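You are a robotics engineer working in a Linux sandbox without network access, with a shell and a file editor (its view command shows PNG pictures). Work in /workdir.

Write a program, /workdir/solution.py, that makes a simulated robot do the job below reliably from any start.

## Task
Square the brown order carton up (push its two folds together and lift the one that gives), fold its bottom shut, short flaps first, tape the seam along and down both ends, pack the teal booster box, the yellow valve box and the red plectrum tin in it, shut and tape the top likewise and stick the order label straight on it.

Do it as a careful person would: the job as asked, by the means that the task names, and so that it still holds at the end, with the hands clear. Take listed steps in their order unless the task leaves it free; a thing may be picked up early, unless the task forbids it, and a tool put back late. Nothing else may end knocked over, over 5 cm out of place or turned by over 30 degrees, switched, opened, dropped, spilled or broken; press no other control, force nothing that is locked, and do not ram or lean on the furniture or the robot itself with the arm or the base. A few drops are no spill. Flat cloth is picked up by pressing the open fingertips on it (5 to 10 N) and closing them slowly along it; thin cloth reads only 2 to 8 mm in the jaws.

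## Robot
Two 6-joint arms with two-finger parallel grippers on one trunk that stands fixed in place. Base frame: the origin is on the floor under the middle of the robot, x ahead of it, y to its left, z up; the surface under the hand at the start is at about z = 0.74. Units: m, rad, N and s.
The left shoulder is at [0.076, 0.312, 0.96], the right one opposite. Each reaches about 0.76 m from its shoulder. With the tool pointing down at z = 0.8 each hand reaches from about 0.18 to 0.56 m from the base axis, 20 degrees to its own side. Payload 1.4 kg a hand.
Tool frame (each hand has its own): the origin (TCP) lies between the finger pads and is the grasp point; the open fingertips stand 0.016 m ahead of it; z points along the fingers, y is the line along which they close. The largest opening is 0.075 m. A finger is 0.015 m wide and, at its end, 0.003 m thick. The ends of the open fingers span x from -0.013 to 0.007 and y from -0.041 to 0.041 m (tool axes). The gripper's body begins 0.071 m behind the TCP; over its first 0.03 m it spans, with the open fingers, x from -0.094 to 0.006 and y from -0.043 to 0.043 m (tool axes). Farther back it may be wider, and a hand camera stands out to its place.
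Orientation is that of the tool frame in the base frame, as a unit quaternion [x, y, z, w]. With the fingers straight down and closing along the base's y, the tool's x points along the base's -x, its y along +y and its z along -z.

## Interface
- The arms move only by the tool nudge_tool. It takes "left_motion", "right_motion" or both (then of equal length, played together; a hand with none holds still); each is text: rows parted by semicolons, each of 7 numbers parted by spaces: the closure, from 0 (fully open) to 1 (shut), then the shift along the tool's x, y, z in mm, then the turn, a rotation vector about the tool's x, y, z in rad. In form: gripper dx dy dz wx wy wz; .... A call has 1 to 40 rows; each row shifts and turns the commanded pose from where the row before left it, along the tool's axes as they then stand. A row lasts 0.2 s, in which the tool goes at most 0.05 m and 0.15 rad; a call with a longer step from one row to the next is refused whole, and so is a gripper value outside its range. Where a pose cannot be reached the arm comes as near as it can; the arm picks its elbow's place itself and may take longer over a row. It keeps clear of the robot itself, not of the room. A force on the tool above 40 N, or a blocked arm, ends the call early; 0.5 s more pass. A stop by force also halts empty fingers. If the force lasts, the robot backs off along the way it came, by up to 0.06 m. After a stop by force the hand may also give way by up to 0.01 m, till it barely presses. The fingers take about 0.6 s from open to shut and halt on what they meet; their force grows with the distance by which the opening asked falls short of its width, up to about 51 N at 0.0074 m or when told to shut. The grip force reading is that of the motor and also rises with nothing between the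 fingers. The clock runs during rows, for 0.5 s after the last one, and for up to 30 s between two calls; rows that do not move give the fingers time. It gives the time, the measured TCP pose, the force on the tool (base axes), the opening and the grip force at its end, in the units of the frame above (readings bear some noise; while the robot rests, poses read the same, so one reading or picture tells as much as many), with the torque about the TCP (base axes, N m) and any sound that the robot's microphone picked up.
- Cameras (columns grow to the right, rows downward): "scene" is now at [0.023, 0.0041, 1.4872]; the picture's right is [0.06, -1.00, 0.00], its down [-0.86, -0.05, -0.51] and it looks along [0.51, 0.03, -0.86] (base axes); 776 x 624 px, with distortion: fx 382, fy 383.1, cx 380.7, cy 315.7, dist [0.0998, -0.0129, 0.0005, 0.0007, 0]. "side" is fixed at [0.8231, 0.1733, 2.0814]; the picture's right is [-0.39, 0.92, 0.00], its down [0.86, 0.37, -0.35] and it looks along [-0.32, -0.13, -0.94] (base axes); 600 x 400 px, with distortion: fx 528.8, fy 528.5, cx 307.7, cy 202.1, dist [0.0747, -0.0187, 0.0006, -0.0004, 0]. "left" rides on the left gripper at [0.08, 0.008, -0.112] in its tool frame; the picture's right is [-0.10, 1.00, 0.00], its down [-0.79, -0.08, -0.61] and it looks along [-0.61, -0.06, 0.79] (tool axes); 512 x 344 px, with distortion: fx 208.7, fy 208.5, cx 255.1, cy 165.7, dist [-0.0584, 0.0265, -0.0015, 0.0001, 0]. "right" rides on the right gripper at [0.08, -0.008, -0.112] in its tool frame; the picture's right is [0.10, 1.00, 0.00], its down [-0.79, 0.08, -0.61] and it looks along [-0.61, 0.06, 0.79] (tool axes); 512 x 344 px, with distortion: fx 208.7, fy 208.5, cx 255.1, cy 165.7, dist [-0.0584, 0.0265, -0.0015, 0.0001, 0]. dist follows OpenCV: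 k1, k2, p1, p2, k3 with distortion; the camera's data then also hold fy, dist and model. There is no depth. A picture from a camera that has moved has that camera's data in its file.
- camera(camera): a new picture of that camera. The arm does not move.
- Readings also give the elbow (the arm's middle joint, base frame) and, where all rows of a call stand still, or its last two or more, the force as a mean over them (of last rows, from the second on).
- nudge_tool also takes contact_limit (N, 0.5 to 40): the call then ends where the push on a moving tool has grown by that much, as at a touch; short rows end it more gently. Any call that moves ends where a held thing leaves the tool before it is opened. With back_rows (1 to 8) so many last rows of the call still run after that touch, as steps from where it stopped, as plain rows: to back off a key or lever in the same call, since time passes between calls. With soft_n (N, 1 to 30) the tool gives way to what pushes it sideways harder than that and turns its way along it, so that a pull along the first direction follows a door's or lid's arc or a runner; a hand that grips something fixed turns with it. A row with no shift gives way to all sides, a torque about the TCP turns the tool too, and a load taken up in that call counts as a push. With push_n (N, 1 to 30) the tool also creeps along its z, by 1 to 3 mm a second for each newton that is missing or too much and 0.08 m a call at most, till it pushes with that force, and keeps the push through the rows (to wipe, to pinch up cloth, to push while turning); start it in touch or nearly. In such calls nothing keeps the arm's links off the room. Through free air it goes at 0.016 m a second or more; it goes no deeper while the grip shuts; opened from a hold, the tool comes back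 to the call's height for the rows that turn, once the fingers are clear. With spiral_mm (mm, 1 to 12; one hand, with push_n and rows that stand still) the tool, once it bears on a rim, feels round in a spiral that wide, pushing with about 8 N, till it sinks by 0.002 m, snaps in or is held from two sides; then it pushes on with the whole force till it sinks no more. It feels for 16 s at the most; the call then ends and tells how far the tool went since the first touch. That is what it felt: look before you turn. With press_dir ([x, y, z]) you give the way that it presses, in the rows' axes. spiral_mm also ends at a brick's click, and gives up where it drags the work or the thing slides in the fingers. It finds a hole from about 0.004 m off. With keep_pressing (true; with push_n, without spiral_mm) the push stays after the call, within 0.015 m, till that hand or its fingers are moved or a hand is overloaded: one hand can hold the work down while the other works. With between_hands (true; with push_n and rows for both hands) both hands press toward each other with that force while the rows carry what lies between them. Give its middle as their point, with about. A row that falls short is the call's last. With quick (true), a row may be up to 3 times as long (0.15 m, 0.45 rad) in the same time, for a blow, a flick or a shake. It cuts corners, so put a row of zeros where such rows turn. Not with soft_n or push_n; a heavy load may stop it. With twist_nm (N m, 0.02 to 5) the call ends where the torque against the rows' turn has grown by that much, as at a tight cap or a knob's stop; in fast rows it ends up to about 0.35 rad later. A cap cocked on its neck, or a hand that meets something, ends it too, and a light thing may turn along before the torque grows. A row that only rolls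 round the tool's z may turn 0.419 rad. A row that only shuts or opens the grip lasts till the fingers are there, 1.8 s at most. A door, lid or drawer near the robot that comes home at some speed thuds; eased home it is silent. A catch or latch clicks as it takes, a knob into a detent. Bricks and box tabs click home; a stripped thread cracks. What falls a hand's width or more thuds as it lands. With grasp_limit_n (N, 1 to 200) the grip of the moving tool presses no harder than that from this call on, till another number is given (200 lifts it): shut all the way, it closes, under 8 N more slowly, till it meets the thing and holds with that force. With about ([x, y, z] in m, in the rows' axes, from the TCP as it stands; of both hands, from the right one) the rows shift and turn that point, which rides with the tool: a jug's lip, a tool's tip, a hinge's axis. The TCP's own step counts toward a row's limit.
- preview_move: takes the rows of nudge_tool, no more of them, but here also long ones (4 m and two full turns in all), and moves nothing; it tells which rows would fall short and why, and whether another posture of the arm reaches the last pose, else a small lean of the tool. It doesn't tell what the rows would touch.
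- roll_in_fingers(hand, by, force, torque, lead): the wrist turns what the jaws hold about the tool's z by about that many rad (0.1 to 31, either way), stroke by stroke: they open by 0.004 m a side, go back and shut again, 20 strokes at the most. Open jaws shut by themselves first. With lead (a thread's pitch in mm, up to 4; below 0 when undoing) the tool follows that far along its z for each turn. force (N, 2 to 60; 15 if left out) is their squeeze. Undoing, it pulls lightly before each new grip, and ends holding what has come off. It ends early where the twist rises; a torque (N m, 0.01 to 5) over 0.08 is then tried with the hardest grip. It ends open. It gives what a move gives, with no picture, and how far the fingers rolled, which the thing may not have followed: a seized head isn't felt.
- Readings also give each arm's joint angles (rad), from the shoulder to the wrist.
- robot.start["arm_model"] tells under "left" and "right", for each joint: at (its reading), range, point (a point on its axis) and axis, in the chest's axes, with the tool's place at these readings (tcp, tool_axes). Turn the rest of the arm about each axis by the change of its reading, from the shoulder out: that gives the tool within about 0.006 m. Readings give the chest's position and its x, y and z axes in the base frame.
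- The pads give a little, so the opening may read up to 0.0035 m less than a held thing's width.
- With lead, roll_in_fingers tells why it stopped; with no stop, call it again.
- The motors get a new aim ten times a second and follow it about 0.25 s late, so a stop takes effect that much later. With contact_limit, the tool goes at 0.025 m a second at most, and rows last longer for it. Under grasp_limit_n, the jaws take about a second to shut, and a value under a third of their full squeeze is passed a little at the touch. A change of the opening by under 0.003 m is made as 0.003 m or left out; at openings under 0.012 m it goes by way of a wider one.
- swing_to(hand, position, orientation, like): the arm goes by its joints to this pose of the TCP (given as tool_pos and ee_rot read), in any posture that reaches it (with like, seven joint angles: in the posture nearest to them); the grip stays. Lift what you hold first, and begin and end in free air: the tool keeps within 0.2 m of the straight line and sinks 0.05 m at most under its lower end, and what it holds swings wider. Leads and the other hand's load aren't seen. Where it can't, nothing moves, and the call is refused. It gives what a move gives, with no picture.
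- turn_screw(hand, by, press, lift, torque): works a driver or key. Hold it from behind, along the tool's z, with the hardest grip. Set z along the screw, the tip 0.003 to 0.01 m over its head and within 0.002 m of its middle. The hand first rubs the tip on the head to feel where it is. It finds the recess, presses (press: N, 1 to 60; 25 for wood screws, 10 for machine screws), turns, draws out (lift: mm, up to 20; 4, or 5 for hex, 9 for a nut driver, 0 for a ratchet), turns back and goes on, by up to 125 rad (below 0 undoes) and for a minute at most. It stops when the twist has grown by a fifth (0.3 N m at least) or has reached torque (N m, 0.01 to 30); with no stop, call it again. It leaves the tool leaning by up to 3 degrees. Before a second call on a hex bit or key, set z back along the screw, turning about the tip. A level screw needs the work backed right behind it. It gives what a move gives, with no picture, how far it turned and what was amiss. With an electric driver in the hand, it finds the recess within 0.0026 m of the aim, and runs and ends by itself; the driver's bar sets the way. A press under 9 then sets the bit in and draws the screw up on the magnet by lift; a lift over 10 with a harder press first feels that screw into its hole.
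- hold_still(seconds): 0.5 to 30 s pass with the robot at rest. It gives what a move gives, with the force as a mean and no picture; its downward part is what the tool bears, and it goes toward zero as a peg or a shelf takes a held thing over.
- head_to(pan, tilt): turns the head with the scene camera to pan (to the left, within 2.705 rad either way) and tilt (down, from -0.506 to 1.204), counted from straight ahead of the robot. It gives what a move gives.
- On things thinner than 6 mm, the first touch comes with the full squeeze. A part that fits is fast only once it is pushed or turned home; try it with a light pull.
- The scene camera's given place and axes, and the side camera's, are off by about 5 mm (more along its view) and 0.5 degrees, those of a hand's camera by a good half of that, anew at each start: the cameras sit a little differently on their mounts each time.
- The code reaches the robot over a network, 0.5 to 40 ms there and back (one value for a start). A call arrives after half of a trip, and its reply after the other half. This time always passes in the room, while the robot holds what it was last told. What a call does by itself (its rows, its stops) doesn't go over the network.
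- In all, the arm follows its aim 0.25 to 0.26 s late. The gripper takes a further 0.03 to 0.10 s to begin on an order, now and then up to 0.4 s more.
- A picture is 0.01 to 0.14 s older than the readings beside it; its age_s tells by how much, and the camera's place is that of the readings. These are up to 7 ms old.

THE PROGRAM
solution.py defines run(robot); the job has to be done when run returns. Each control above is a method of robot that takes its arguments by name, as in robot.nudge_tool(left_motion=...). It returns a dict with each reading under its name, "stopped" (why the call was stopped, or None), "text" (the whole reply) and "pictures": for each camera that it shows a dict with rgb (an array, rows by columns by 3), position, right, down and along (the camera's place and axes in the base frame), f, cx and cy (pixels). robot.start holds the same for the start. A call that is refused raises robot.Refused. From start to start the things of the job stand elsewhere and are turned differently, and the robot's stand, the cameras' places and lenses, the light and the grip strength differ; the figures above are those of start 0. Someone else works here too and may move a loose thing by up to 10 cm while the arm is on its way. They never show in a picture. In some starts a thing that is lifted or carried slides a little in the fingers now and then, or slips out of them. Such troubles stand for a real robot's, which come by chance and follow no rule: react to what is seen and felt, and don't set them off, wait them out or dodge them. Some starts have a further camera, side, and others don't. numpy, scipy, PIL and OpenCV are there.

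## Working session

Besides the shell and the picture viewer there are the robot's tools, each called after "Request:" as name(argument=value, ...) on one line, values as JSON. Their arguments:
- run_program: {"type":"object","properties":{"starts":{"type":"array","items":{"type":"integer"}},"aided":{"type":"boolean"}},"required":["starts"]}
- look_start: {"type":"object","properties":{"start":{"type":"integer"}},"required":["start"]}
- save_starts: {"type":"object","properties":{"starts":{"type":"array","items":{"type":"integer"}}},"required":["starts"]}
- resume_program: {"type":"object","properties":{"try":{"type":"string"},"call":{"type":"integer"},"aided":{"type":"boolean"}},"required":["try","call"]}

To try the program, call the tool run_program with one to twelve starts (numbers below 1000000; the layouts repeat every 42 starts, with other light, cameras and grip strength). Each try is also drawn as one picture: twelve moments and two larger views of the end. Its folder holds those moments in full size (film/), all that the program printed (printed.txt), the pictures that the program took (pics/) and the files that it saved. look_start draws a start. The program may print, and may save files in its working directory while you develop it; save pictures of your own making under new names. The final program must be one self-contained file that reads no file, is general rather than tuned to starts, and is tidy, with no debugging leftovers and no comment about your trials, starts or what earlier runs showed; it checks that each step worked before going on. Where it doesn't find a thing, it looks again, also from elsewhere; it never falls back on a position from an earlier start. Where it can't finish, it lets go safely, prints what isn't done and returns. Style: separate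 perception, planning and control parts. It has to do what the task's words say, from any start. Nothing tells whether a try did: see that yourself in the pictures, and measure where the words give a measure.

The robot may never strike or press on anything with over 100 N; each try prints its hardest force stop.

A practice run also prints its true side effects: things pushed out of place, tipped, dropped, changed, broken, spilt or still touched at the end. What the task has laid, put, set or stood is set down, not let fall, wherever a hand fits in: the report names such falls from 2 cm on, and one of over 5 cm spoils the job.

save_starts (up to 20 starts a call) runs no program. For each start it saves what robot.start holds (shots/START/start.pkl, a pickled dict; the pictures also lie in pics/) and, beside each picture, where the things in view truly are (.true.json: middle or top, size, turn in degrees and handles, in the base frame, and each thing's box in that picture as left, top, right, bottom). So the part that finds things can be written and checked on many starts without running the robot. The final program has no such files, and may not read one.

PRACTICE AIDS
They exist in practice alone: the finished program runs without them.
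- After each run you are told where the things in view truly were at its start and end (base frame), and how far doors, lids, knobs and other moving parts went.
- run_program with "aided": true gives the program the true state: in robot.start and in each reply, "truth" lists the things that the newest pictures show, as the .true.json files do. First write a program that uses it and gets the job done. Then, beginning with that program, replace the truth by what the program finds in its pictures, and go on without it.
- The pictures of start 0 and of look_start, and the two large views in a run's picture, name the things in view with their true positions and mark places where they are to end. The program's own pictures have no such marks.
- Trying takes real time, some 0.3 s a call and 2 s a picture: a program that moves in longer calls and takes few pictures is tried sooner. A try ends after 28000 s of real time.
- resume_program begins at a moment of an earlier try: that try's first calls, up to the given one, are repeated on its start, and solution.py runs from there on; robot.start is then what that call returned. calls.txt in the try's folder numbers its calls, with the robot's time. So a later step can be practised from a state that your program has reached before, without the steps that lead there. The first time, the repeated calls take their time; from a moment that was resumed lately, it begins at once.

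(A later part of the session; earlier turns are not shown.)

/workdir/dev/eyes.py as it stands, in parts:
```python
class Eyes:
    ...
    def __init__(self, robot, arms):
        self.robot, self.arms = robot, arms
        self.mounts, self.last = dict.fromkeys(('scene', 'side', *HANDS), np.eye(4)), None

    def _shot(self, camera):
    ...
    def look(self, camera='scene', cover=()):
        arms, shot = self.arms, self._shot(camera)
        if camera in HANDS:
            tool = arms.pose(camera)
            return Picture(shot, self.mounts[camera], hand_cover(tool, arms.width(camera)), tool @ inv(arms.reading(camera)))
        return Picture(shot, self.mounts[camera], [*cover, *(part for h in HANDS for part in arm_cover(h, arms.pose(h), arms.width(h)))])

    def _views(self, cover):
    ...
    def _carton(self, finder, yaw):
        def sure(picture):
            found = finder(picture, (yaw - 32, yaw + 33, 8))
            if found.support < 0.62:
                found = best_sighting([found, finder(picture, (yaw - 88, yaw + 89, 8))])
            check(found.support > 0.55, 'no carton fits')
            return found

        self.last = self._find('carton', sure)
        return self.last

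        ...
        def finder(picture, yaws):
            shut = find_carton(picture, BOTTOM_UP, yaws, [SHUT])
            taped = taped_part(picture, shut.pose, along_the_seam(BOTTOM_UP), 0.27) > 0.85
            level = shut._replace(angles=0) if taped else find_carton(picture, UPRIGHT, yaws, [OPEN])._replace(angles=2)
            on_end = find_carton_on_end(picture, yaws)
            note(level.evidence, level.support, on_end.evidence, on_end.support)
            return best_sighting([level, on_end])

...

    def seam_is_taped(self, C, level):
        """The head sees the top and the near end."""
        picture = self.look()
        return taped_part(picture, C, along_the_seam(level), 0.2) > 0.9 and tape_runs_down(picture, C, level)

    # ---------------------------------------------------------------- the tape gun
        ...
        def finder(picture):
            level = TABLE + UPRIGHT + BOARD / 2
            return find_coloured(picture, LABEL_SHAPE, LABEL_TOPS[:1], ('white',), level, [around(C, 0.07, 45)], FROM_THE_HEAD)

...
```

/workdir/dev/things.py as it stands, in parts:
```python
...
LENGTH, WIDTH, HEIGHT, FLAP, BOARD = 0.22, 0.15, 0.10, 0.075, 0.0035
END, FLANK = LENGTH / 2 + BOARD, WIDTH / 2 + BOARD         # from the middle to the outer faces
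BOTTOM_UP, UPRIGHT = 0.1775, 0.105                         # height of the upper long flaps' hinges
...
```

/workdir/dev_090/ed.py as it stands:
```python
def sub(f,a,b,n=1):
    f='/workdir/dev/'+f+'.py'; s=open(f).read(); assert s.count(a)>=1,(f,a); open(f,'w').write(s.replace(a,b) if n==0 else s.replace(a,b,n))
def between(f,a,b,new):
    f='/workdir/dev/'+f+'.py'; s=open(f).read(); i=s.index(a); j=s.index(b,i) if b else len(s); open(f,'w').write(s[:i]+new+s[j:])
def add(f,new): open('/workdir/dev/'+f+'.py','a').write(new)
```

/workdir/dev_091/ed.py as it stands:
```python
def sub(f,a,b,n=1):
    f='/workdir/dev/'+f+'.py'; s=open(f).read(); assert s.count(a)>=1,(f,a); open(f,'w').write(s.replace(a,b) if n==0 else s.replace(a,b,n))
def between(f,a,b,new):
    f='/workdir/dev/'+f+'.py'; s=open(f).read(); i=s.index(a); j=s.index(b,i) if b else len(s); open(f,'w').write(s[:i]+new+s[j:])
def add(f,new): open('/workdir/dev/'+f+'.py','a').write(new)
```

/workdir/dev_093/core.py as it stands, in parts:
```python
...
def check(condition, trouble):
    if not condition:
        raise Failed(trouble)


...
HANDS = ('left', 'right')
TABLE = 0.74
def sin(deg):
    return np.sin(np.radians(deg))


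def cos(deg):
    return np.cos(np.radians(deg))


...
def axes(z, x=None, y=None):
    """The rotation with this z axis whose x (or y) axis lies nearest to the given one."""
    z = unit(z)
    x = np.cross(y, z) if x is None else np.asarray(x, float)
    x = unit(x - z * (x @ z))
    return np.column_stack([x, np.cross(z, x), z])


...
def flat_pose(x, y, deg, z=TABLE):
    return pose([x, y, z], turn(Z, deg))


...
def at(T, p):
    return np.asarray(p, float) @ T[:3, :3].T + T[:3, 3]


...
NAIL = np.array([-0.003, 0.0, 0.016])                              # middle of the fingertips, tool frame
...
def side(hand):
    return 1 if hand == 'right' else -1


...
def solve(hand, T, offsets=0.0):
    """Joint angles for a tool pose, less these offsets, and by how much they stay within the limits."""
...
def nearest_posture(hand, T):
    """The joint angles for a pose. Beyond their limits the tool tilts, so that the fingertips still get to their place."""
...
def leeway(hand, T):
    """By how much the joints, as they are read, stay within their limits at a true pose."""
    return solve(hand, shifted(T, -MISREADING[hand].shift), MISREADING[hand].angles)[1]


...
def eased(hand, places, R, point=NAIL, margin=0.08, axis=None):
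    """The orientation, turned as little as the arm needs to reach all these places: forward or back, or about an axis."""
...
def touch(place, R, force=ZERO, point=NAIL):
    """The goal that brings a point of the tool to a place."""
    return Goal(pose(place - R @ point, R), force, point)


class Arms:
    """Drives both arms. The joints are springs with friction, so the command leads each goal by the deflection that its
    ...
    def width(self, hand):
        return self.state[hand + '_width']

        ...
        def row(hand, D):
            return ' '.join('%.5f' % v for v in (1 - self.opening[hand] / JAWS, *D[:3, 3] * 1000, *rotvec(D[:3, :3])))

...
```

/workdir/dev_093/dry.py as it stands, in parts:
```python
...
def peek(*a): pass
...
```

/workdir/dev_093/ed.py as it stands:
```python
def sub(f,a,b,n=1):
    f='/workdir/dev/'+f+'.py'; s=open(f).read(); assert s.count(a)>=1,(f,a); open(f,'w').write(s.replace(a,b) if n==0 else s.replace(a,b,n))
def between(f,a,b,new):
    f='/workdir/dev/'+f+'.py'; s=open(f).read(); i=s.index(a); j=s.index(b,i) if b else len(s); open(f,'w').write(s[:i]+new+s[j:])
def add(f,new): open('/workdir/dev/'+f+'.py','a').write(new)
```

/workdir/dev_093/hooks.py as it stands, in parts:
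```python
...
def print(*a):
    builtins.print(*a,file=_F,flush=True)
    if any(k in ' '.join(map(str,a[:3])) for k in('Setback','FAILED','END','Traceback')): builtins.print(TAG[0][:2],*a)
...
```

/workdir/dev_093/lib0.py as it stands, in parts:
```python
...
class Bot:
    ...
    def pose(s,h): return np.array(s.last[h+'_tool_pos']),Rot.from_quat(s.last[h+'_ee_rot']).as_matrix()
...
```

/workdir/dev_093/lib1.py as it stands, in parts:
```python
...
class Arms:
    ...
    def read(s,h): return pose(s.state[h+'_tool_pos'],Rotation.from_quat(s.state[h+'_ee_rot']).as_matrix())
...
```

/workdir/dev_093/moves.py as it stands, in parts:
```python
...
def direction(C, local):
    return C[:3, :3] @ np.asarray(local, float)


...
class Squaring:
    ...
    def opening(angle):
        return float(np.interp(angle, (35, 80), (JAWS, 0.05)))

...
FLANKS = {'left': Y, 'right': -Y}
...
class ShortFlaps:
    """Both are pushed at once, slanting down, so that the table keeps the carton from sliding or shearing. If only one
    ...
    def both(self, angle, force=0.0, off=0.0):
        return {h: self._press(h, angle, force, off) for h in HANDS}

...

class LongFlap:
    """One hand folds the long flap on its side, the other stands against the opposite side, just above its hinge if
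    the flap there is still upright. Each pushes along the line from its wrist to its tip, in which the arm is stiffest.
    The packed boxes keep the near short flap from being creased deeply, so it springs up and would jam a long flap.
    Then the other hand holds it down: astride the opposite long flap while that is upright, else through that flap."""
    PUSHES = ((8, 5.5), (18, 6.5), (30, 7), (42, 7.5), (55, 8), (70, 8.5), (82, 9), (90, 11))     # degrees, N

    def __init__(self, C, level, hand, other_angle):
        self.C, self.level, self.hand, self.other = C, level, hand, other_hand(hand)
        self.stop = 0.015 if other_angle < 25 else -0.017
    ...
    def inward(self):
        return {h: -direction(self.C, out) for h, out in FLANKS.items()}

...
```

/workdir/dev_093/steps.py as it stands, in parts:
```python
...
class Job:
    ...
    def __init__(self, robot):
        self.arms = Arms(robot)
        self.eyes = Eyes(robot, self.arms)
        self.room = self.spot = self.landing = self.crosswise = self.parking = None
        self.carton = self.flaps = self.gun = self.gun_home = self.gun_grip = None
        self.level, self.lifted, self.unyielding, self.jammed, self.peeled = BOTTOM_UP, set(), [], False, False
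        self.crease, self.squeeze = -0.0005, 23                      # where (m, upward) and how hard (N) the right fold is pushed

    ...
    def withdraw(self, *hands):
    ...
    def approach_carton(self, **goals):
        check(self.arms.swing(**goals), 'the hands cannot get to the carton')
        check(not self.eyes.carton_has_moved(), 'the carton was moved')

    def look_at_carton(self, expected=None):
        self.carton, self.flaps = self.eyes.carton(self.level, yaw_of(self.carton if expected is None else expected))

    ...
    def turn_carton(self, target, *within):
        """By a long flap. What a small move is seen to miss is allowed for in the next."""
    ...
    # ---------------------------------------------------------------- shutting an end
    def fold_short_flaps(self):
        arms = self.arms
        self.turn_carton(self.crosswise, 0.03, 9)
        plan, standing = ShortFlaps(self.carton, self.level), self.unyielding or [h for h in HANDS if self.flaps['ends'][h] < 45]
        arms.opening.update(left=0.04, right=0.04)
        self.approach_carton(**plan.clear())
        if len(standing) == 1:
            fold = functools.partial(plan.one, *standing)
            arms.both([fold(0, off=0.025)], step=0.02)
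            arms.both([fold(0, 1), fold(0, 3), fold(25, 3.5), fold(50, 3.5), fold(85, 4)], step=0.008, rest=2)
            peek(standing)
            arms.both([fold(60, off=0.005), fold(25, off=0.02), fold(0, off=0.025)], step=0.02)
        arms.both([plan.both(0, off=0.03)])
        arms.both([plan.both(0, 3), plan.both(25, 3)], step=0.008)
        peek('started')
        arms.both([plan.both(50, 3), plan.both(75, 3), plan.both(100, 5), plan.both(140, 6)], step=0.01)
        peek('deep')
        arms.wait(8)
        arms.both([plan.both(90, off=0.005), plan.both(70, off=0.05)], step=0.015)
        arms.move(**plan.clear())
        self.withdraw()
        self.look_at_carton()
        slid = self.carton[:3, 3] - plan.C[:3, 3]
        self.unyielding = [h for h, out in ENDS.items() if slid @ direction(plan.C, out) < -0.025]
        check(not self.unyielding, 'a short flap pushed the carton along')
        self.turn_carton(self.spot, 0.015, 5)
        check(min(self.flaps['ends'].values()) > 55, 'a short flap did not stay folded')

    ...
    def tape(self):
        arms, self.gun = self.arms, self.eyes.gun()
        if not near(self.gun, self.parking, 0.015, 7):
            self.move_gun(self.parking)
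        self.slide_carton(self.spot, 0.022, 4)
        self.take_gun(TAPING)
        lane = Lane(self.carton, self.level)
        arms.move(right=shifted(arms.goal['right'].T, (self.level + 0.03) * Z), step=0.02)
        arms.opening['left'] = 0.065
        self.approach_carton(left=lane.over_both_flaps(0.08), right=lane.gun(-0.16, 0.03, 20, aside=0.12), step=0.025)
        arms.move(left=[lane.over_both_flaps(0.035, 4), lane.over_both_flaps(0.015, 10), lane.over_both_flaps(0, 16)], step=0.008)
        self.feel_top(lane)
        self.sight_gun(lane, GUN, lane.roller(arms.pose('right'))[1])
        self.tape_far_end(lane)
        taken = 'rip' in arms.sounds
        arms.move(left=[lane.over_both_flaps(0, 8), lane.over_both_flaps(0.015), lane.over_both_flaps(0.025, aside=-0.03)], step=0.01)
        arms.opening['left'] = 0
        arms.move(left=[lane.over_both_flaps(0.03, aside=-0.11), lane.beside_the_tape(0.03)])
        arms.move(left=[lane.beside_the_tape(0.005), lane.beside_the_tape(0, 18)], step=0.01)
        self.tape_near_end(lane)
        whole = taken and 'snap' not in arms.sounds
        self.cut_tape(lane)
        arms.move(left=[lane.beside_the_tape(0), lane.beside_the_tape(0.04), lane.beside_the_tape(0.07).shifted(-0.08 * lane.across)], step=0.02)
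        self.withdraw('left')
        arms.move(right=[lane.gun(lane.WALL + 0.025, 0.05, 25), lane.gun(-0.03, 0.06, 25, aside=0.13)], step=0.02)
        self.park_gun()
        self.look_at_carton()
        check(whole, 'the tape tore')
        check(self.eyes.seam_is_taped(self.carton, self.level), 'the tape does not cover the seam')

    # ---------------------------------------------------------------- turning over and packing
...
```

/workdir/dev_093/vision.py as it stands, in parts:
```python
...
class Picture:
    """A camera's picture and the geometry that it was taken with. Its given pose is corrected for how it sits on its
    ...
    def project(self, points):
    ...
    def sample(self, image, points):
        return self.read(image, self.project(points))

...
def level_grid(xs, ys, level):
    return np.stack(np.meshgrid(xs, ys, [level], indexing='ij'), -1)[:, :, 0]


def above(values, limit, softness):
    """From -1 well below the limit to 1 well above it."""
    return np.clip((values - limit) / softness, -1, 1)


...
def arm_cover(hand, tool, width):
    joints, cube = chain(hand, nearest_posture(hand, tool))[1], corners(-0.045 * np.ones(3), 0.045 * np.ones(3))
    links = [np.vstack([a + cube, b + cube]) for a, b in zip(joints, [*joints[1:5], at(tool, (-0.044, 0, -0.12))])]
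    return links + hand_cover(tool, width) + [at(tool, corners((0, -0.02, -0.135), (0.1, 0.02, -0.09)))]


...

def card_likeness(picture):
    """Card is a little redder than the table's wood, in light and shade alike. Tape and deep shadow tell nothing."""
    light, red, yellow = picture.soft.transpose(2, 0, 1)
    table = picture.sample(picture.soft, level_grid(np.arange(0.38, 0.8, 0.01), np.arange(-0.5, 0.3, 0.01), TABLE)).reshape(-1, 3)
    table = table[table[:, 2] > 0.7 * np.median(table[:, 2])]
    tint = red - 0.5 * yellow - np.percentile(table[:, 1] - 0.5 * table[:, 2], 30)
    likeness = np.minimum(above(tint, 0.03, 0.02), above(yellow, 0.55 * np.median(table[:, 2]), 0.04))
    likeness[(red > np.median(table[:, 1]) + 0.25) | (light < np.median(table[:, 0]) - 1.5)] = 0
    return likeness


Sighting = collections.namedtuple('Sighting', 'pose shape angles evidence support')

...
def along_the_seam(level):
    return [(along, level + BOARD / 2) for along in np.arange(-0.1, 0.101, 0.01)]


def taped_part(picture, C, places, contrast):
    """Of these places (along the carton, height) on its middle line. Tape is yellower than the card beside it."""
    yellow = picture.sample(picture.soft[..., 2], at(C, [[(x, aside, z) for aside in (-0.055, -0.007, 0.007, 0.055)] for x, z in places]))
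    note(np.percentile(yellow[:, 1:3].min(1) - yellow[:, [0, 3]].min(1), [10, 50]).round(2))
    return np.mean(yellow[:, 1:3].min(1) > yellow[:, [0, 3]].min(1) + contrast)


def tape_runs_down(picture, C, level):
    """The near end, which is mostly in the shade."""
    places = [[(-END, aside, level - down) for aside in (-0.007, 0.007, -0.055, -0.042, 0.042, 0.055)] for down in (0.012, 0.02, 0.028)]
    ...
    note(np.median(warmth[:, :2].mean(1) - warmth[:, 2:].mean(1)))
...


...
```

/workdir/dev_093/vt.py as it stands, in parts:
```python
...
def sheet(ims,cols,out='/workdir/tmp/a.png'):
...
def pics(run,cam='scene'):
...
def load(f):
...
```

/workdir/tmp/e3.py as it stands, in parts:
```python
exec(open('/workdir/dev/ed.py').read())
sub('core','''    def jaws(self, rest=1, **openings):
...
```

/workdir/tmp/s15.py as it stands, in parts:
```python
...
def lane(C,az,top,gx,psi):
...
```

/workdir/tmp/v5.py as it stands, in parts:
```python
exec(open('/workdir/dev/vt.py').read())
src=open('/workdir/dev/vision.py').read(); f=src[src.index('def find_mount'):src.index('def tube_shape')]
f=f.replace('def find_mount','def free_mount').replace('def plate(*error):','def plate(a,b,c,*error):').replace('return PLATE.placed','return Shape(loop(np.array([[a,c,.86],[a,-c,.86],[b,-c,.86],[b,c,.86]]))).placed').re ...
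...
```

View /workdir/tmp/b.png

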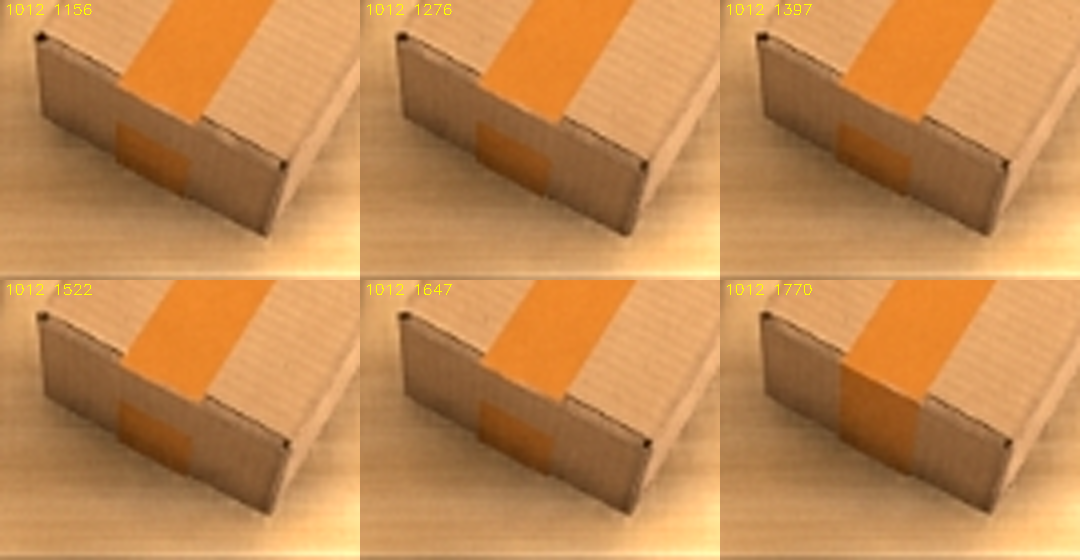

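```bash
cd /workdir; cat > tmp/t44.py <<'E'
exec(open('/workdir/dev/vt.py').read())
def say(*a): pass
exec(open('/workdir/dev/plan.py').read()); exec(open('/workdir/dev/moves.py').read())
import inspect
st=pickle.load(open(glob.glob('/workdir/shots/*/start.pkl')[0],'rb'))
class R: 
    start=st
try: Arms(R)
except Exception as e: print('arms',e)
for C in (flat_pose(0.39,-0.1,-92),flat_pose(0.39,0.0,-92)):
  for level in (BOTTOM_UP,UPRIGHT):
    p=ShortFlaps(C,level)
    for a in (0,25,50,75,100,140):
        T=p.both(a,3)['right'].T; q=nearest_posture('right',T); print(C[1,3],level,a,T[:3,3],q.round(2),round(leeway('right',T),2))
E
python3 tmp/t44.py; grep -n "def roll" -A14 dev/steps.py; grep -n "def sight_gun" -A22 dev/steps.py; python3 - <<'E'
for run,spans in (('093_start1012',((1090,1156),(1700,1770))),):
    L=[l.split() for l in open('runs/%s/calls.txt'%run) if l[0].isdigit()]
    for a,b in spans:
        t=[(float(l[1]),l[3]) for l in L if a<float(l[1])<b and l[3]!='preview_move']
        print(' '.join(('C' if k=='camera' else '%.1f'%(x-y)) for (x,k),(y,_) in zip(t[1:],t)))
E
ls runs/093_start1018/film
```

```text
-0.1 0.1775 0 [ 0.386 -0.226  0.983] [ 0.    0.19  1.65  1.27  0.87 -1.52] 0.27
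-0.1 0.1775 25 [ 0.386 -0.202  0.979] [ 0.1   0.18  1.67  1.2   0.93 -1.4 ] 0.34
-0.1 0.1775 50 [ 0.387 -0.182  0.966] [ 0.19  0.18  1.7   1.11  0.99 -1.31] 0.42
-0.1 0.1775 75 [ 0.388 -0.17   0.946] [ 0.25  0.21  1.74  1.03  1.05 -1.24] 0.51
-0.1 0.1775 100 [ 0.387 -0.172  0.923] [ 0.26  0.23  1.8   0.96  1.11 -1.23] 0.57
-0.1 0.1775 140 [ 0.387 -0.189  0.898] [ 0.3   0.28  1.82  0.94  1.27 -1.22] 0.59
-0.1 0.105 0 [ 0.386 -0.226  0.91 ] [ 0.    0.23  1.89  0.99  0.87 -1.52] 0.54
-0.1 0.105 25 [ 0.386 -0.202  0.907] [ 0.1   0.22  1.9   0.91  0.93 -1.4 ] 0.62
-0.1 0.105 50 [ 0.387 -0.182  0.893] [ 0.19  0.24  1.92  0.83  0.99 -1.31] 0.71
-0.1 0.105 75 [ 0.388 -0.17   0.873] [ 0.25  0.28  1.95  0.75  1.05 -1.24] 0.79
-0.1 0.105 100 [ 0.387 -0.172  0.851] [ 0.26  0.32  1.98  0.68  1.11 -1.23] 0.83
-0.1 0.105 140 [ 0.387 -0.189  0.826] [ 0.3   0.39  1.98  0.67  1.27 -1.22] 0.84
0.0 0.1775 0 [ 0.386 -0.126  0.983] [ 0.3   0.18  1.67  1.02  0.92 -1.14] 0.52
0.0 0.1775 25 [ 0.386 -0.102  0.979] [ 0.39  0.22  1.63  0.99  0.99 -1.06] 0.54
0.0 0.1775 50 [ 0.387 -0.082  0.966] [ 0.46  0.26  1.61  0.96  1.06 -0.99] 0.58
0.0 0.1775 75 [ 0.388 -0.07   0.946] [ 0.51  0.31  1.62  0.91  1.11 -0.96] 0.63
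0.0 0.1775 100 [ 0.387 -0.072  0.923] [ 0.52  0.34  1.65  0.87  1.16 -0.95] 0.67
0.0 0.1775 140 [ 0.387 -0.089  0.898] [ 0.55  0.41  1.64  0.92  1.31 -0.96] 0.62
0.0 0.105 0 [ 0.386 -0.126  0.91 ] [ 0.3   0.23  1.91  0.74  0.92 -1.14] 0.8
0.0 0.105 25 [ 0.386 -0.102  0.907] [ 0.39  0.26  1.86  0.71  0.99 -1.06] 0.82
0.0 0.105 50 [ 0.387 -0.082  0.893] [ 0.46  0.32  1.83  0.68  1.06 -0.99] 0.86
0.0 0.105 75 [ 0.388 -0.07   0.873] [ 0.51  0.38  1.82  0.64  1.11 -0.96] 0.9
0.0 0.105 100 [ 0.387 -0.072  0.851] [ 0.52  0.43  1.84  0.6   1.16 -0.95] 0.93
0.0 0.105 140 [ 0.387 -0.089  0.826] [ 0.55  0.51  1.8   0.66  1.31 -0.96] 0.88
382:    def roll(self, lane, *stages):
383-        """Moves the roller on, steers it back towards the seam, and tells its s and z."""
384-        self.arms.move(right=[lane.gun(*stage) for stage in stages], step=0.008, spin=0.05, rest=1)
385-        s, z, aside = lane.roller(self.arms.pose('right'))
386-        lane.drift = np.clip(lane.drift + 0.5 * aside, -0.015, 0.015)
387-        gpeek('%.3f %.3f' % stages[-1][:2], lane)
388-        check(abs(s - stages[-1][0]) < 0.04, 'the tape gun is stuck')
389-        return s, z
390-
391-    def tape_far_end(self, lane):
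392-        """Up the wall and over the rim. The roller must not leave the card for long, so it feels its way over."""
393-        start = 0.009 - lane.tail                                    # the roller sinks as it is pressed on
394-        lane.sag = start - self.roll(lane, (-lane.WALL - 0.025, 0.0, 3), (-lane.WALL - 0.025, start, 3))[1]
395-        s, _ = self.roll(lane, (-lane.WALL - 0.015, start, 3), (-lane.WALL, start, 2, 2), (-lane.WALL, start, 2, 6))
396-        lane.ahead, lane.sag = s + lane.WALL - 6 * lane.FLEX, 0.0
418:    def sight_gun(self, lane, shape, z):
419-        """With the roller's height known, the head sees where the gun is. That changes as it leans."""
420-        tool = self.arms.pose('right')
421-        lane.grip = inv(self.eyes.held_gun(tool @ inv(lane.grip), shape, lane.place(0, z)[2])) @ tool
422-        lane.ahead = lane.higher = 0.0
423-
424-    def tape_near_end(self, lane):
425-        """Over the rim, leaning so that the blade stays clear, and down the wall."""
426-        self.roll(lane, (0.005, lane.TOP, 24, 0, -6))
427-        self.roll(lane, (0.035, lane.TOP, 38, 0, -6))
428-        self.roll(lane, (0.06, lane.TOP, 48, 0, -6))
429-        with contextlib.suppress(Failed):
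430-            self.sight_gun(lane, TAPE_ROLL, lane.TOP - 0.002)
431-        self.roll(lane, (0.075, lane.TOP, 49, 0, -6))
432-        _, z = self.roll(lane, (0.09, lane.TOP, 49, 0, -5))
433-        lane.higher += z - lane.TOP + 2 * lane.FLEX
434-        for ahead in np.arange(0.1, END + 0.04, 0.005):
435-            s, z = self.roll(lane, (ahead, lane.TOP, 50, 0, -4))
436-            if z < 0:
437-                break
438-        lane.ahead += s - lane.WALL
439-        self.roll(lane, (lane.WALL, -0.005, 53, -1, -1.5), (lane.WALL, -0.012, 54, -4.5, -1))
440-        lane.sag = -0.03 - self.roll(lane, (lane.WALL, -0.03, 54, -5.5, -1))[1]
2.6 2.8 2.4 3.2 2.8 2.4 C 2.0 1.1 1.2 1.0 1.0 1.9 1.4 1.2 1.8 1.6 0.9 3.5 6.0 4.2 6.9 1.4 1.3 1.0 1.0 1.3 5.1 C
1.0 1.0 1.0 1.7 2.6 2.6 2.8 2.4 3.2 2.8 2.4 C 1.9 1.2 1.2 2.2 1.4 1.1 1.8 1.6 1.6 1.2 3.4 6.0 4.0 6.8 1.4 1.4 1.0 1.0 1.5
00_0s.png
01_331s.png
02_621s.png
03_761s.png
04_862s.png
05_941s.png
06_1024s.png
07_1105s.png
08_1165s.png
09_1204s.png
10_1257s.png
11_1280s.png
```

View /workdir/runs/093_start1018/film.png

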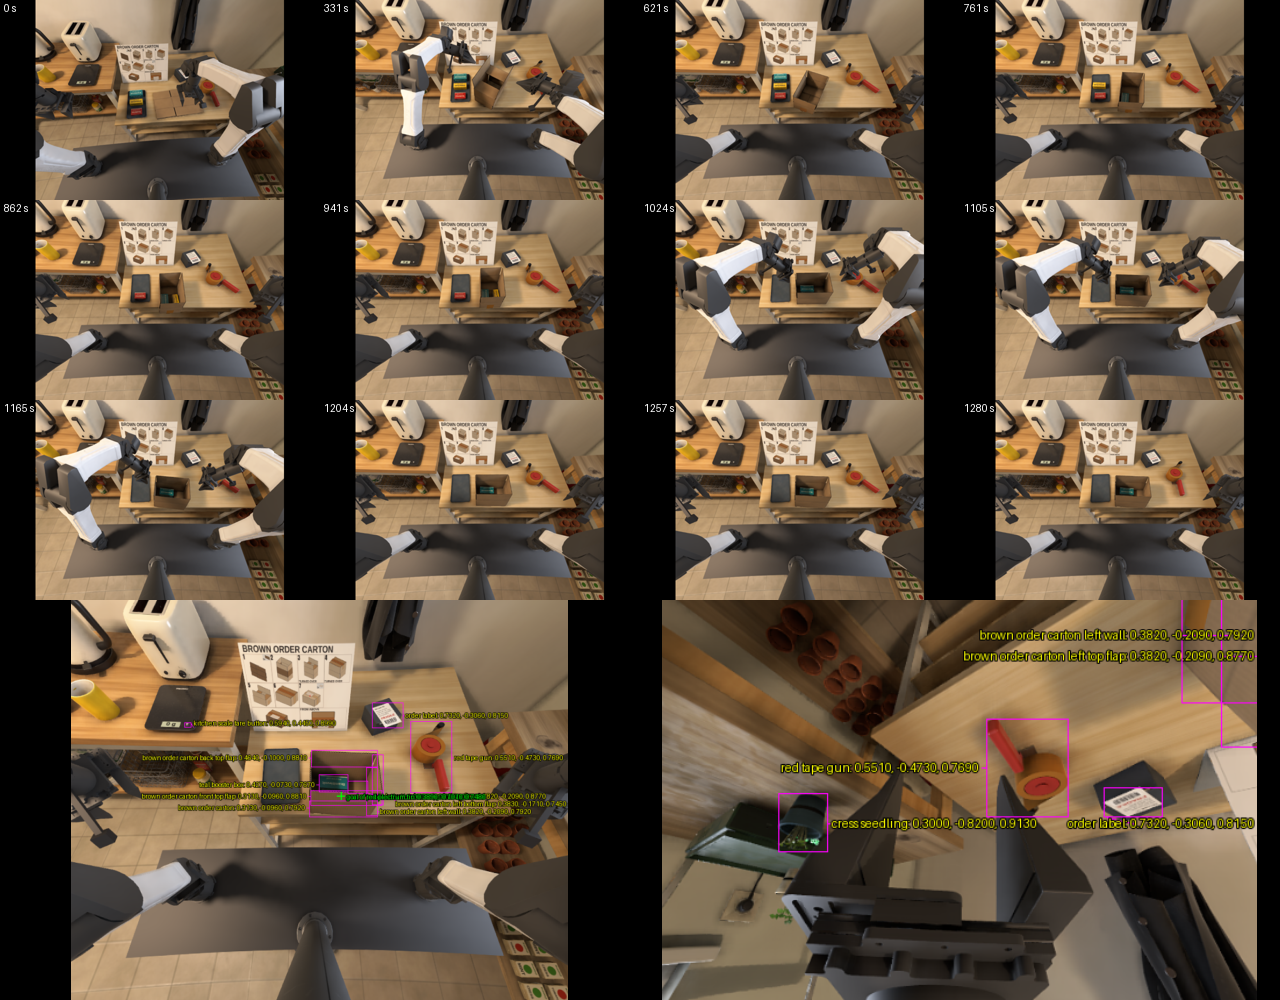

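```bash
cd /workdir && nproc && python3 - <<'E'
exec(open('/workdir/dev/ed.py').read())
src=open('/workdir/dev/vision.py').read()
a=src.index('def card_likeness'); b=src.index('Sighting = collections')
open('/workdir/tmp/old_like.py','w').write(src[a:b].replace('def card_likeness','def old_likeness'))
new='''def lower_envelope(pixels, values, size):
    """A smooth surface over the picture that has three in ten of these values under it."""
    def terms(u, v):
        u, v = (np.clip((w - given.mean()) / given.std(), -1.8, 1.8) for w, given in zip((u, v), pixels.T))
        return np.stack([np.ones_like(u), u, v, u * u], -1)

    A, weights = terms(*pixels.T), np.ones(len(values))
    for _ in range(25):
        fit = np.linalg.solve(A.T * weights @ A, A.T * weights @ values)
        weights = np.where(values > A @ fit, 0.3, 0.7) / np.maximum(abs(values - A @ fit), 0.003)
    return (terms(*np.indices(size)[::-1]) @ fit).astype(np.float32)


def card_likeness(picture):
    """Card is a little redder than the table's wood near it, in light and shade alike. Tape and deep shadow tell nothing."""
    light, red, yellow = picture.soft.transpose(2, 0, 1)
    places = level_grid(np.arange(0.3, 0.8, 0.01), np.arange(-0.5, 0.3, 0.01), TABLE).reshape(-1, 3)
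    table = picture.sample(picture.soft, places)
    wooden = table[:, 2] > 0.7 * np.median(table[:, 2])
    table = table[wooden]
    tint = red - 0.5 * yellow - lower_envelope(picture.project(places[wooden]), table[:, 1] - 0.5 * table[:, 2], red.shape)
    likeness = np.minimum(above(tint, 0.025, 0.02), above(yellow, 0.55 * np.median(table[:, 2]), 0.04))
    likeness[(red > np.median(table[:, 1]) + 0.25) | (light < np.median(table[:, 0]) - 1.5)] = 0
    return likeness


'''
open('/workdir/tmp/new_like.py','w').write(new)
E
cat > tmp/t45.py <<'E'
exec(open('/workdir/dev/vt.py').read())
exec(open('/workdir/tmp/old_like.py').read()); exec(open('/workdir/tmp/new_like.py').read())
ims=[]
for run in ['093_start%d'%s for s in (1016,1012,1013,1018,1020,1022)]+['091_start%d'%s for s in (1000,1003,1005,1010)]:
    P=pics(run); row=[]
    for t,f in (P[7],[p for p in P if p[0]<440][-1]):
        p=Picture(load(f))
        for L in (old_likeness(p),card_likeness(p)): row.append(cv2.resize(np.clip((L[150:380,190:590]+1)*127,0,255).astype(np.uint8),None,fx=.5,fy=.5))
    ims+=row
sheet(ims,8)
E
python3 tmp/t45.py
```

```text
2
```

View /workdir/tmp/a.png

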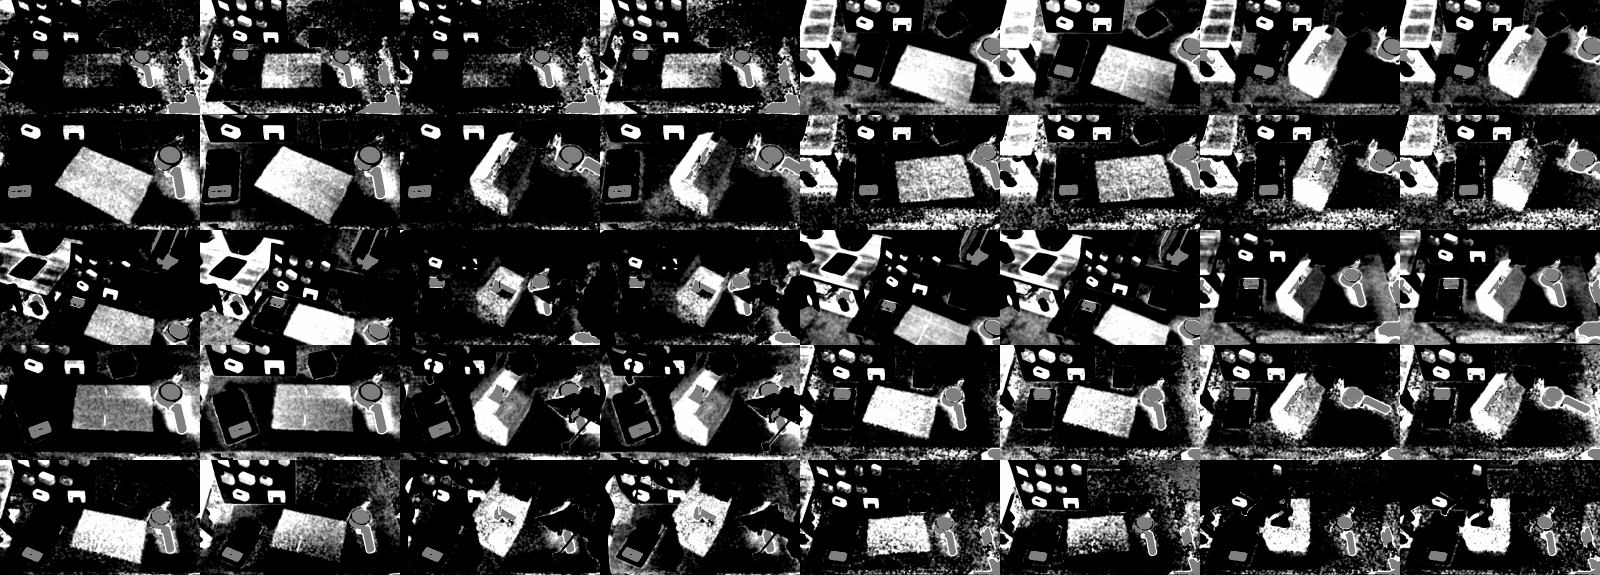

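```bash
cd /workdir && grep -n "card_likeness\|find_tube\|find_carton" dev/*.py | grep -v "^dev/\(e[0-9]\|x[0-9]\|s[0-9]\|lib\)"; sed -n 92,118p dev/eyes.py; sed -n 302,345p dev/steps.py; cat dev/mk3.py; grep -n "def run" -A40 dev/hooks.py; grep -h "sup 0" runs/090_*/detail.txt | sed 's/.*sup //' | sort -n | awk '{a[NR]=$1} END{print a[1],a[int(NR*.02)],a[int(NR*.1)],a[int(NR*.5)],NR}'
```

```text
dev/eyes.py:84:        found = self._carton(find_tube, -90)
dev/eyes.py:89:        found = self._carton(lambda picture, yaws: find_carton(picture, level, yaws), yaw)
dev/eyes.py:94:        return find_carton(picture, BOTTOM_UP, yaws, [OPEN]).evidence > find_tube(picture, yaws).evidence
dev/eyes.py:100:            shut = find_carton(picture, BOTTOM_UP, yaws, [SHUT])
dev/eyes.py:102:            level = shut._replace(angles=0) if taped else find_carton(picture, UPRIGHT, yaws, [OPEN])._replace(angles=2)
dev/eyes.py:103:            on_end = find_carton_on_end(picture, yaws)
dev/eyes.py:113:        found = picture.search([(card_likeness(picture), shape.surface(0.035))], TABLE, *around(T, 0.11, 30))
dev/vision.py:345:def card_likeness(picture):
dev/vision.py:375:def find_tube(picture, yaws):
dev/vision.py:377:    likeness = card_likeness(picture)
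dev/vision.py:382:def find_carton(picture, level, yaws, stages=STAGES):
dev/vision.py:384:    likeness, found = card_likeness(picture), []
dev/vision.py:402:def find_carton_on_end(picture, yaws):
dev/vision.py:404:    found = fit_carton(picture, lambda _: ON_END, search_carton(picture, card_likeness(picture), ON_END, yaws), 90, 1)
    def carton_stands(self):
        picture, yaws = self.look(), (-138, -41, 8)
        return find_carton(picture, BOTTOM_UP, yaws, [OPEN]).evidence > find_tube(picture, yaws).evidence

    def overturning_carton(self, yaw):
        """Its pose, and the quarter turns that it has made: 0, 2, or 1 or -1 on its end. Open at the top it has the
        same outline as bottom up, but shows no tape."""
        def finder(picture, yaws):
            shut = find_carton(picture, BOTTOM_UP, yaws, [SHUT])
            taped = taped_part(picture, shut.pose, along_the_seam(BOTTOM_UP), 0.27) > 0.85
            level = shut._replace(angles=0) if taped else find_carton(picture, UPRIGHT, yaws, [OPEN])._replace(angles=2)
            on_end = find_carton_on_end(picture, yaws)
            note(level.evidence, level.support, on_end.evidence, on_end.support)
            return best_sighting([level, on_end])

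        found = self._carton(finder, yaw)
        return found.pose, round(found.angles)

    def carton_has_moved(self):
        """Since it was last found, as far as the arms let it be seen."""
        picture, (T, shape, *_) = self.look(), self.last
        found = picture.search([(card_likeness(picture), shape.surface(0.035))], TABLE, *around(T, 0.11, 30))
        with contextlib.suppress(Failed):
            found = picture.adjust(shape, found, (0.01, 0.01, 0.0005, 0.1, 0.1, 4))
        note(*apart(found, T), *picture.judge(shape.placed(found)), *picture.judge(shape.placed(T)))
        return not near(found, T, 0.012, 5) and picture.judge(shape.placed(found))[0] > picture.judge(shape.placed(T))[0] + 10

    def fold_long_flaps(self):
        """What jams a long flap is a short one that has sprung up."""
        if self.jammed and max(self.flaps['flanks'].values()) < 40:
            self.jammed = False
            self.fold_short_flaps()
        for hand in ('right', 'left'):
            self.slide_carton(self.spot, 0.04, 12)
            if self.flaps['flanks'][hand] < 40:
                self.fold_long_flap(hand)
                self.look_at_carton()
                check(self.flaps['flanks'][hand] > 40, 'a long flap did not stay folded')

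    def feel_walls(self, plan):
        """The fingertips are not quite where they are read: clasping the carton tells by how much."""
        self.arms.both([plan.walls(off=0.02)], step=0.02)
        self.arms.both([plan.walls(4, off=-0.006)], step=0.008, rest=2)
        for hand in HANDS:
            plan.play[hand] += self.arms.miss(hand) @ plan.inward[hand] + 0.006
        say('play', *plan.play.values())

    def fold_long_flap(self, hand):
        arms, plan = self.arms, LongFlap(self.carton, self.level, hand, self.flaps['flanks'][other_hand(hand)])
        arms.opening.update(plan.openings)
        self.approach_carton(**plan.clear())
        self.feel_walls(plan)
        arms.both(plan.way_in(), step=0.012)
        shift = 0.0
        for angle, force in plan.PUSHES:
            arms.both([plan.goals(angle, force, shift=shift)], step=0.008, rest=1)
            shift = arms.miss(plan.other) @ plan.inward[hand]
            fpeek(angle, plan)
            if np.linalg.norm(arms.miss(hand)) > 0.025:
                arms.both([*plan.way_out(0, shift), plan.clear()], step=0.015)
                self.jammed = True
                raise Failed('a long flap is stuck')
        self.jammed = False
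        arms.wait(9)
        arms.both(plan.way_out(90, shift), step=0.015)
        arms.move(**plan.clear())
        self.withdraw()

    # ---------------------------------------------------------------- the tape gun
    def take_gun(self, grip):
        arms = self.arms
"""mk3.py [true] [last=N] [peek=a,b] [from=RUN[_startS]:INDEX] : dev build of solution.py"""
import sys,pickle,glob
o=dict(a.split('=') if '=' in a else (a,1) for a in sys.argv[1:]); extra='RESUME=None\n'
R=[]
for item in o.get('from','').split(',') if 'from' in o else []:
    run,i=item.split(':'); d=glob.glob('/workdir/runs/%s'%run) or glob.glob('/workdir/runs/%s*'%run); assert len(d)==1,d; d=d[0]
    l=[l for l in pickle.load(open(d+'/log.pkl','rb')) if l.get('index')==int(i)][0]
    calls=[c.split() for c in open(d+'/calls.txt') if c[0].isdigit()]
    c=min([c for c in calls if c[3]!='camera'],key=lambda c:abs(float(c[1])-l['t']))
    R.append((l['t'],int(i),l['snap'])); print('resume',d.split('/')[-1],'call',c[0],c[1],l['t'])
extra='RESUME=%r\n'%R
extra+='REPLAN=%s\n'%('replan' in o)
extra+='PREVIEW=%s\n'%('pv' in o)
extra+='LAST=%s; PEEK=%r\n'%(o.get('last',99),[p for p in o.get('peek','').split(',') if p])
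parts=['core','things','vision']+(['eyes_true'] if 'true' in o else ['eyes'])+['plan','moves','steps','hooks']
if 'exp' in o: parts.append(o['exp'])
open('/workdir/solution.py','w').write(''.join(open('/workdir/dev/%s.py'%f).read() for f in parts)+extra)
154:def run(robot):
155-    job=Job(Previewing(robot)); JOB[0]=job; first=0
156-    if RESUME:
157-        _,first,snap=min(RESUME,key=lambda r:abs(r[0]-robot.start['t']))
158-        for o,d in zip((job,job.arms,job.eyes),pickle.loads(snap)): o.__dict__.update(thaw(d))
159-        MISREADING.update(job.arms.__dict__.get('misreading') or thaw(pickle.loads(snap)[3]))
160-        if job.landing is None: job.landing=job.crosswise
161-    if RESUME and job.room.right is None: job.room.right=round((job.gun_home[1,3]-.207+.007)/.05)*.05-.007
162-    if REPLAN:
163-        job.spot=plan_work_spot(job.room.plus(at(job.gun_home,GUN_OUTLINE))); job.parking=plan_parking(job.room,job.gun_home,job.spot); print('spot',job.spot[:2,3],yaw_of(job.spot),'parking',job.parking[:2,3],yaw_of(job.parking))
164-    t0=time.time()
165-    try:
166-        for i,(name,step) in list(enumerate(job.steps()))[first:LAST+1]:
167-            if 'experiment' in globals() and i==LAST: TAG[0]='exp'; experiment(job); return
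168-            TAG[0]='%d:%s'%(i,name); print(TAG[0],job.arms.state['t'],'real %.0f'%(time.time()-t0))
169-            LOG.append(dict(t=job.arms.state['t'],index=i,snap=snapshot(job)))
170-            job.attempt(step)
171-        LOG.append(dict(t=job.arms.state['t'],index=i+1,snap=snapshot(job)))
172-        print('END',job.arms.state['t'],'real %.0f'%(time.time()-t0))
173-    except Failed as e: print('FAILED',TAG[0],e)
174-    except Exception: print(traceback.format_exc()[-900:])
175-    finally: pickle.dump(LOG,open('log.pkl','wb'))
0.61 0.64 0.73 0.8 335
```

```bash
cd /workdir && sed -n 1,40p dev/vision.py | grep -n "class Picture" -A22; python3 - <<'E'
exec(open('/workdir/dev/ed.py').read())
src=open('/workdir/dev/vision.py').read()
a=src.index('def card_likeness'); b=src.index('Sighting = collections')
new='''def lower_envelope(pixels, values, size):
    """A smooth surface over the picture that has three in ten of these values under it."""
    def terms(u, v):
        u, v = (np.clip((w - given.mean()) / given.std(), -1.8, 1.8) for w, given in zip((u, v), pixels.T))
        return np.stack([np.ones_like(u), u, v, u * u], -1)

    A, weights = terms(*pixels.T), np.ones(len(values))
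    for _ in range(25):
        fit = np.linalg.solve(A.T * weights @ A, A.T * weights @ values)
        weights = np.where(values > A @ fit, 0.3, 0.7) / np.maximum(abs(values - A @ fit), 0.003)
    return (terms(*np.indices(size)[::-1]) @ fit).astype(np.float32)


def card_likeness(picture):
    """Card is a little redder than the table's wood, in light and shade alike. Tape and deep shadow tell nothing.
    Under lamps of mixed colours, the wood's tint changes across the table."""
    light, red, yellow = picture.soft.transpose(2, 0, 1)
    places = level_grid(np.arange(0.3 if picture.mixed_light else 0.38, 0.8, 0.01), np.arange(-0.5, 0.3, 0.01), TABLE).reshape(-1, 3)
    table = picture.sample(picture.soft, places)
    wooden = table[:, 2] > 0.7 * np.median(table[:, 2])
    table, tints = table[wooden], table[wooden, 1] - 0.5 * table[wooden, 2]
    wood = lower_envelope(picture.project(places[wooden]), tints, red.shape) - 0.005 if picture.mixed_light else np.percentile(tints, 30)
    likeness = np.minimum(above(red - 0.5 * yellow - wood, 0.03, 0.02), above(yellow, 0.55 * np.median(table[:, 2]), 0.04))
    likeness[(red > np.median(table[:, 1]) + 0.25) | (light < np.median(table[:, 0]) - 1.5)] = 0
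    return likeness


'''
open('/workdir/dev/vision.py','w').write(src[:a]+new+src[b:])
sub('eyes','''            found = finder(picture, (yaw - 32, yaw + 33, 8))
            if found.support < 0.62:''','''            found = finder(picture, (yaw - 32, yaw + 33, 8))
            if found.support < 0.74:
                picture.mixed_light = not self.mixed_light
                other = finder(picture, (yaw - 32, yaw + 33, 8))
                if other.evidence > found.evidence + 8:
                    found, self.mixed_light = other, picture.mixed_light
                picture.mixed_light = self.mixed_light
            if found.support < 0.62:''')
sub('eyes','''        self.mounts, self.last = dict.fromkeys(('scene', 'side', *HANDS), np.eye(4)), None
''','''        self.mounts, self.last, self.mixed_light = dict.fromkeys(('scene', 'side', *HANDS), np.eye(4)), None, False
''')
sub('eyes','''        return Picture(shot, self.mounts[camera], [*cover, *(part for h in HANDS for part in arm_cover(h, arms.pose(h), arms.width(h)))])
''','''        cover = [*cover, *(part for h in HANDS for part in arm_cover(h, arms.pose(h), arms.width(h)))]
        return Picture(shot, self.mounts[camera], cover, mixed_light=self.mixed_light)
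''')
# recoveries
sub('moves','''class LongFlap:
''','''def spreading(C, level, angle, force=0.0, off=0.0, up=0.0):
    """Both hands stand astride the long flaps, and their inner fingers bend them outward by this angle."""
    def goal(hand, out):
        outward, along = direction(C, out), C[:3, 0]
        place = at(C, (FLANK - BOARD - off) * out + (-0.02, 0, level + up)) + 0.05 * (sin(angle) * outward + cos(angle) * Z)
        R = axes(sin(20) * along - sin(15) * outward - Z, x=-along)
        return touch(place, eased(hand, place, R, axis=R[:, 1]), force * outward, NAIL + side(hand) * 0.028 * Y)

    return {hand: goal(hand, out) for hand, out in FLANKS.items()}


class LongFlap:
''')
sub('steps','''    def fold_short_flaps(self):
        arms = self.arms
''','''    def spread_long_flaps(self):
        arms = self.arms
        self.turn_carton(self.spot, 0.03, 10)
        goals = functools.partial(spreading, self.carton, self.level)
        arms.opening.update(left=0.056, right=0.056)
        self.approach_carton(**goals(0, off=0.025, up=0.055))
        arms.both([goals(0, off=0.025)], step=0.012, rest=1)
        peek('astride')
        arms.both([goals(0, 2), goals(15, 4), goals(30, 5)], step=0.008, rest=3)
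        peek('spread')
        arms.both([goals(10, off=0.012), goals(0, off=0.018), goals(0, off=0.018, up=0.055)], step=0.012)
        self.withdraw()
        self.look_at_carton()

    def fold_short_flaps(self):
        """What blocks a short flap is a long one that leans inward."""
        arms = self.arms
        if self.blocked:
            self.blocked = False
            self.spread_long_flaps()
''')
sub('steps','''        arms.both([plan.both(50, 3), plan.both(75, 3), plan.both(100, 5), plan.both(140, 6)], step=0.01)
''','''        self.blocked = True
        arms.both([plan.both(50, 3), plan.both(75, 3), plan.both(100, 5), plan.both(140, 6)], step=0.01)
        self.blocked = False
''')
sub('steps','''        self.level, self.lifted, self.unyielding, self.jammed, self.peeled = BOTTOM_UP, set(), [], False, False
''','''        self.level, self.lifted, self.unyielding = BOTTOM_UP, set(), []
        self.blocked = self.jammed = self.peeled = False
        self.snug = 0.0                                              # how much nearer than felt the roller runs to the near wall
''')
sub('steps','''        lane.ahead += s - lane.WALL
''','''        lane.ahead += s - lane.WALL - self.snug
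''')
sub('steps','''        check(self.eyes.seam_is_taped(self.carton, self.level), 'the tape does not cover the seam')
''','''        along, down = self.eyes.tape_on(self.carton, self.level)
        check(along, 'the tape does not cover the seam')
        self.snug = 0.0 if down else (self.snug + 0.007) % 0.021
        check(down, 'the tape does not run down the near end')
''')
sub('eyes','''    def seam_is_taped(self, C, level):
        """The head sees the top and the near end."""
        picture = self.look()
        return taped_part(picture, C, along_the_seam(level), 0.2) > 0.9 and tape_runs_down(picture, C, level)
''','''    def tape_on(self, C, level):
        """Whether it lies along the seam, and down the near end. The head does not see the far end."""
        picture = self.look()
        return taped_part(picture, C, along_the_seam(level), 0.2) > 0.9, tape_runs_down(picture, C, level)
''')
E
grep -n "seam_is_taped" dev/*.py | cut -c1-160; grep -n "def __init__(self, shot" -A6 dev/vision.py; grep -n "^def touch" -A6 dev/*.py | cut -c1-170
```

```text
dev/dry.py:74:    def seam_is_taped(s,*a): return True
dev/eyes_true.py:58:    def seam_is_taped(self, C, level): return True
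dev/smoke.py:48:E.carton_has_moved=lambda s:False; E.gun_at_hand=E.label_at_hand=lambda s,e:e; E.held_gun=lambda s,e,*a:e; E.item_at_hand=lambda s,n,e:e; E.seam
66:    def __init__(self, shot, mount=np.eye(4), cover=(), carrier=np.eye(4)):
67-        self.rgb = np.asarray(shot['rgb'], np.float32)
68-        self.camera = carrier @ pose(shot['position'], np.column_stack([shot['right'], shot['down'], shot['along']])) @ mount
69-        self.focal = np.array([shot['f'], shot.get('fy', shot['f'])])
70-        self.centre = np.array([shot['cx'], shot['cy']])
71-        self.dist = np.array(shot.get('dist', np.zeros(5)), float)
72-        self.sharp, self.soft = self._channels(0.6) * np.float32([1, 2.5, 1.5]), self._channels(1.2)
dev/core.py:306:def touch(place, R, force=ZERO, point=NAIL):
dev/core.py-307-    """The goal that brings a point of the tool to a place."""
dev/core.py-308-    return Goal(pose(place - R @ point, R), force, point)
dev/core.py-309-
dev/core.py-310-
dev/core.py-311-class Arms:
dev/core.py-312-    """Drives both arms. The joints are springs with friction, so the command leads each goal by the deflection that its
--
dev/core_v1.py:170:def touch(place, R, force=ZERO, point=NAIL):
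dev/core_v1.py-171-    """The goal that brings a point of the tool to a place."""
dev/core_v1.py-172-    return Goal(pose(place - R @ point, R), force, point)
dev/core_v1.py-173-
dev/core_v1.py-174-
dev/core_v1.py-175-class Arms:
dev/core_v1.py-176-    """Drives both arms. The joints are springs with friction, so the command leads each goal by the
```

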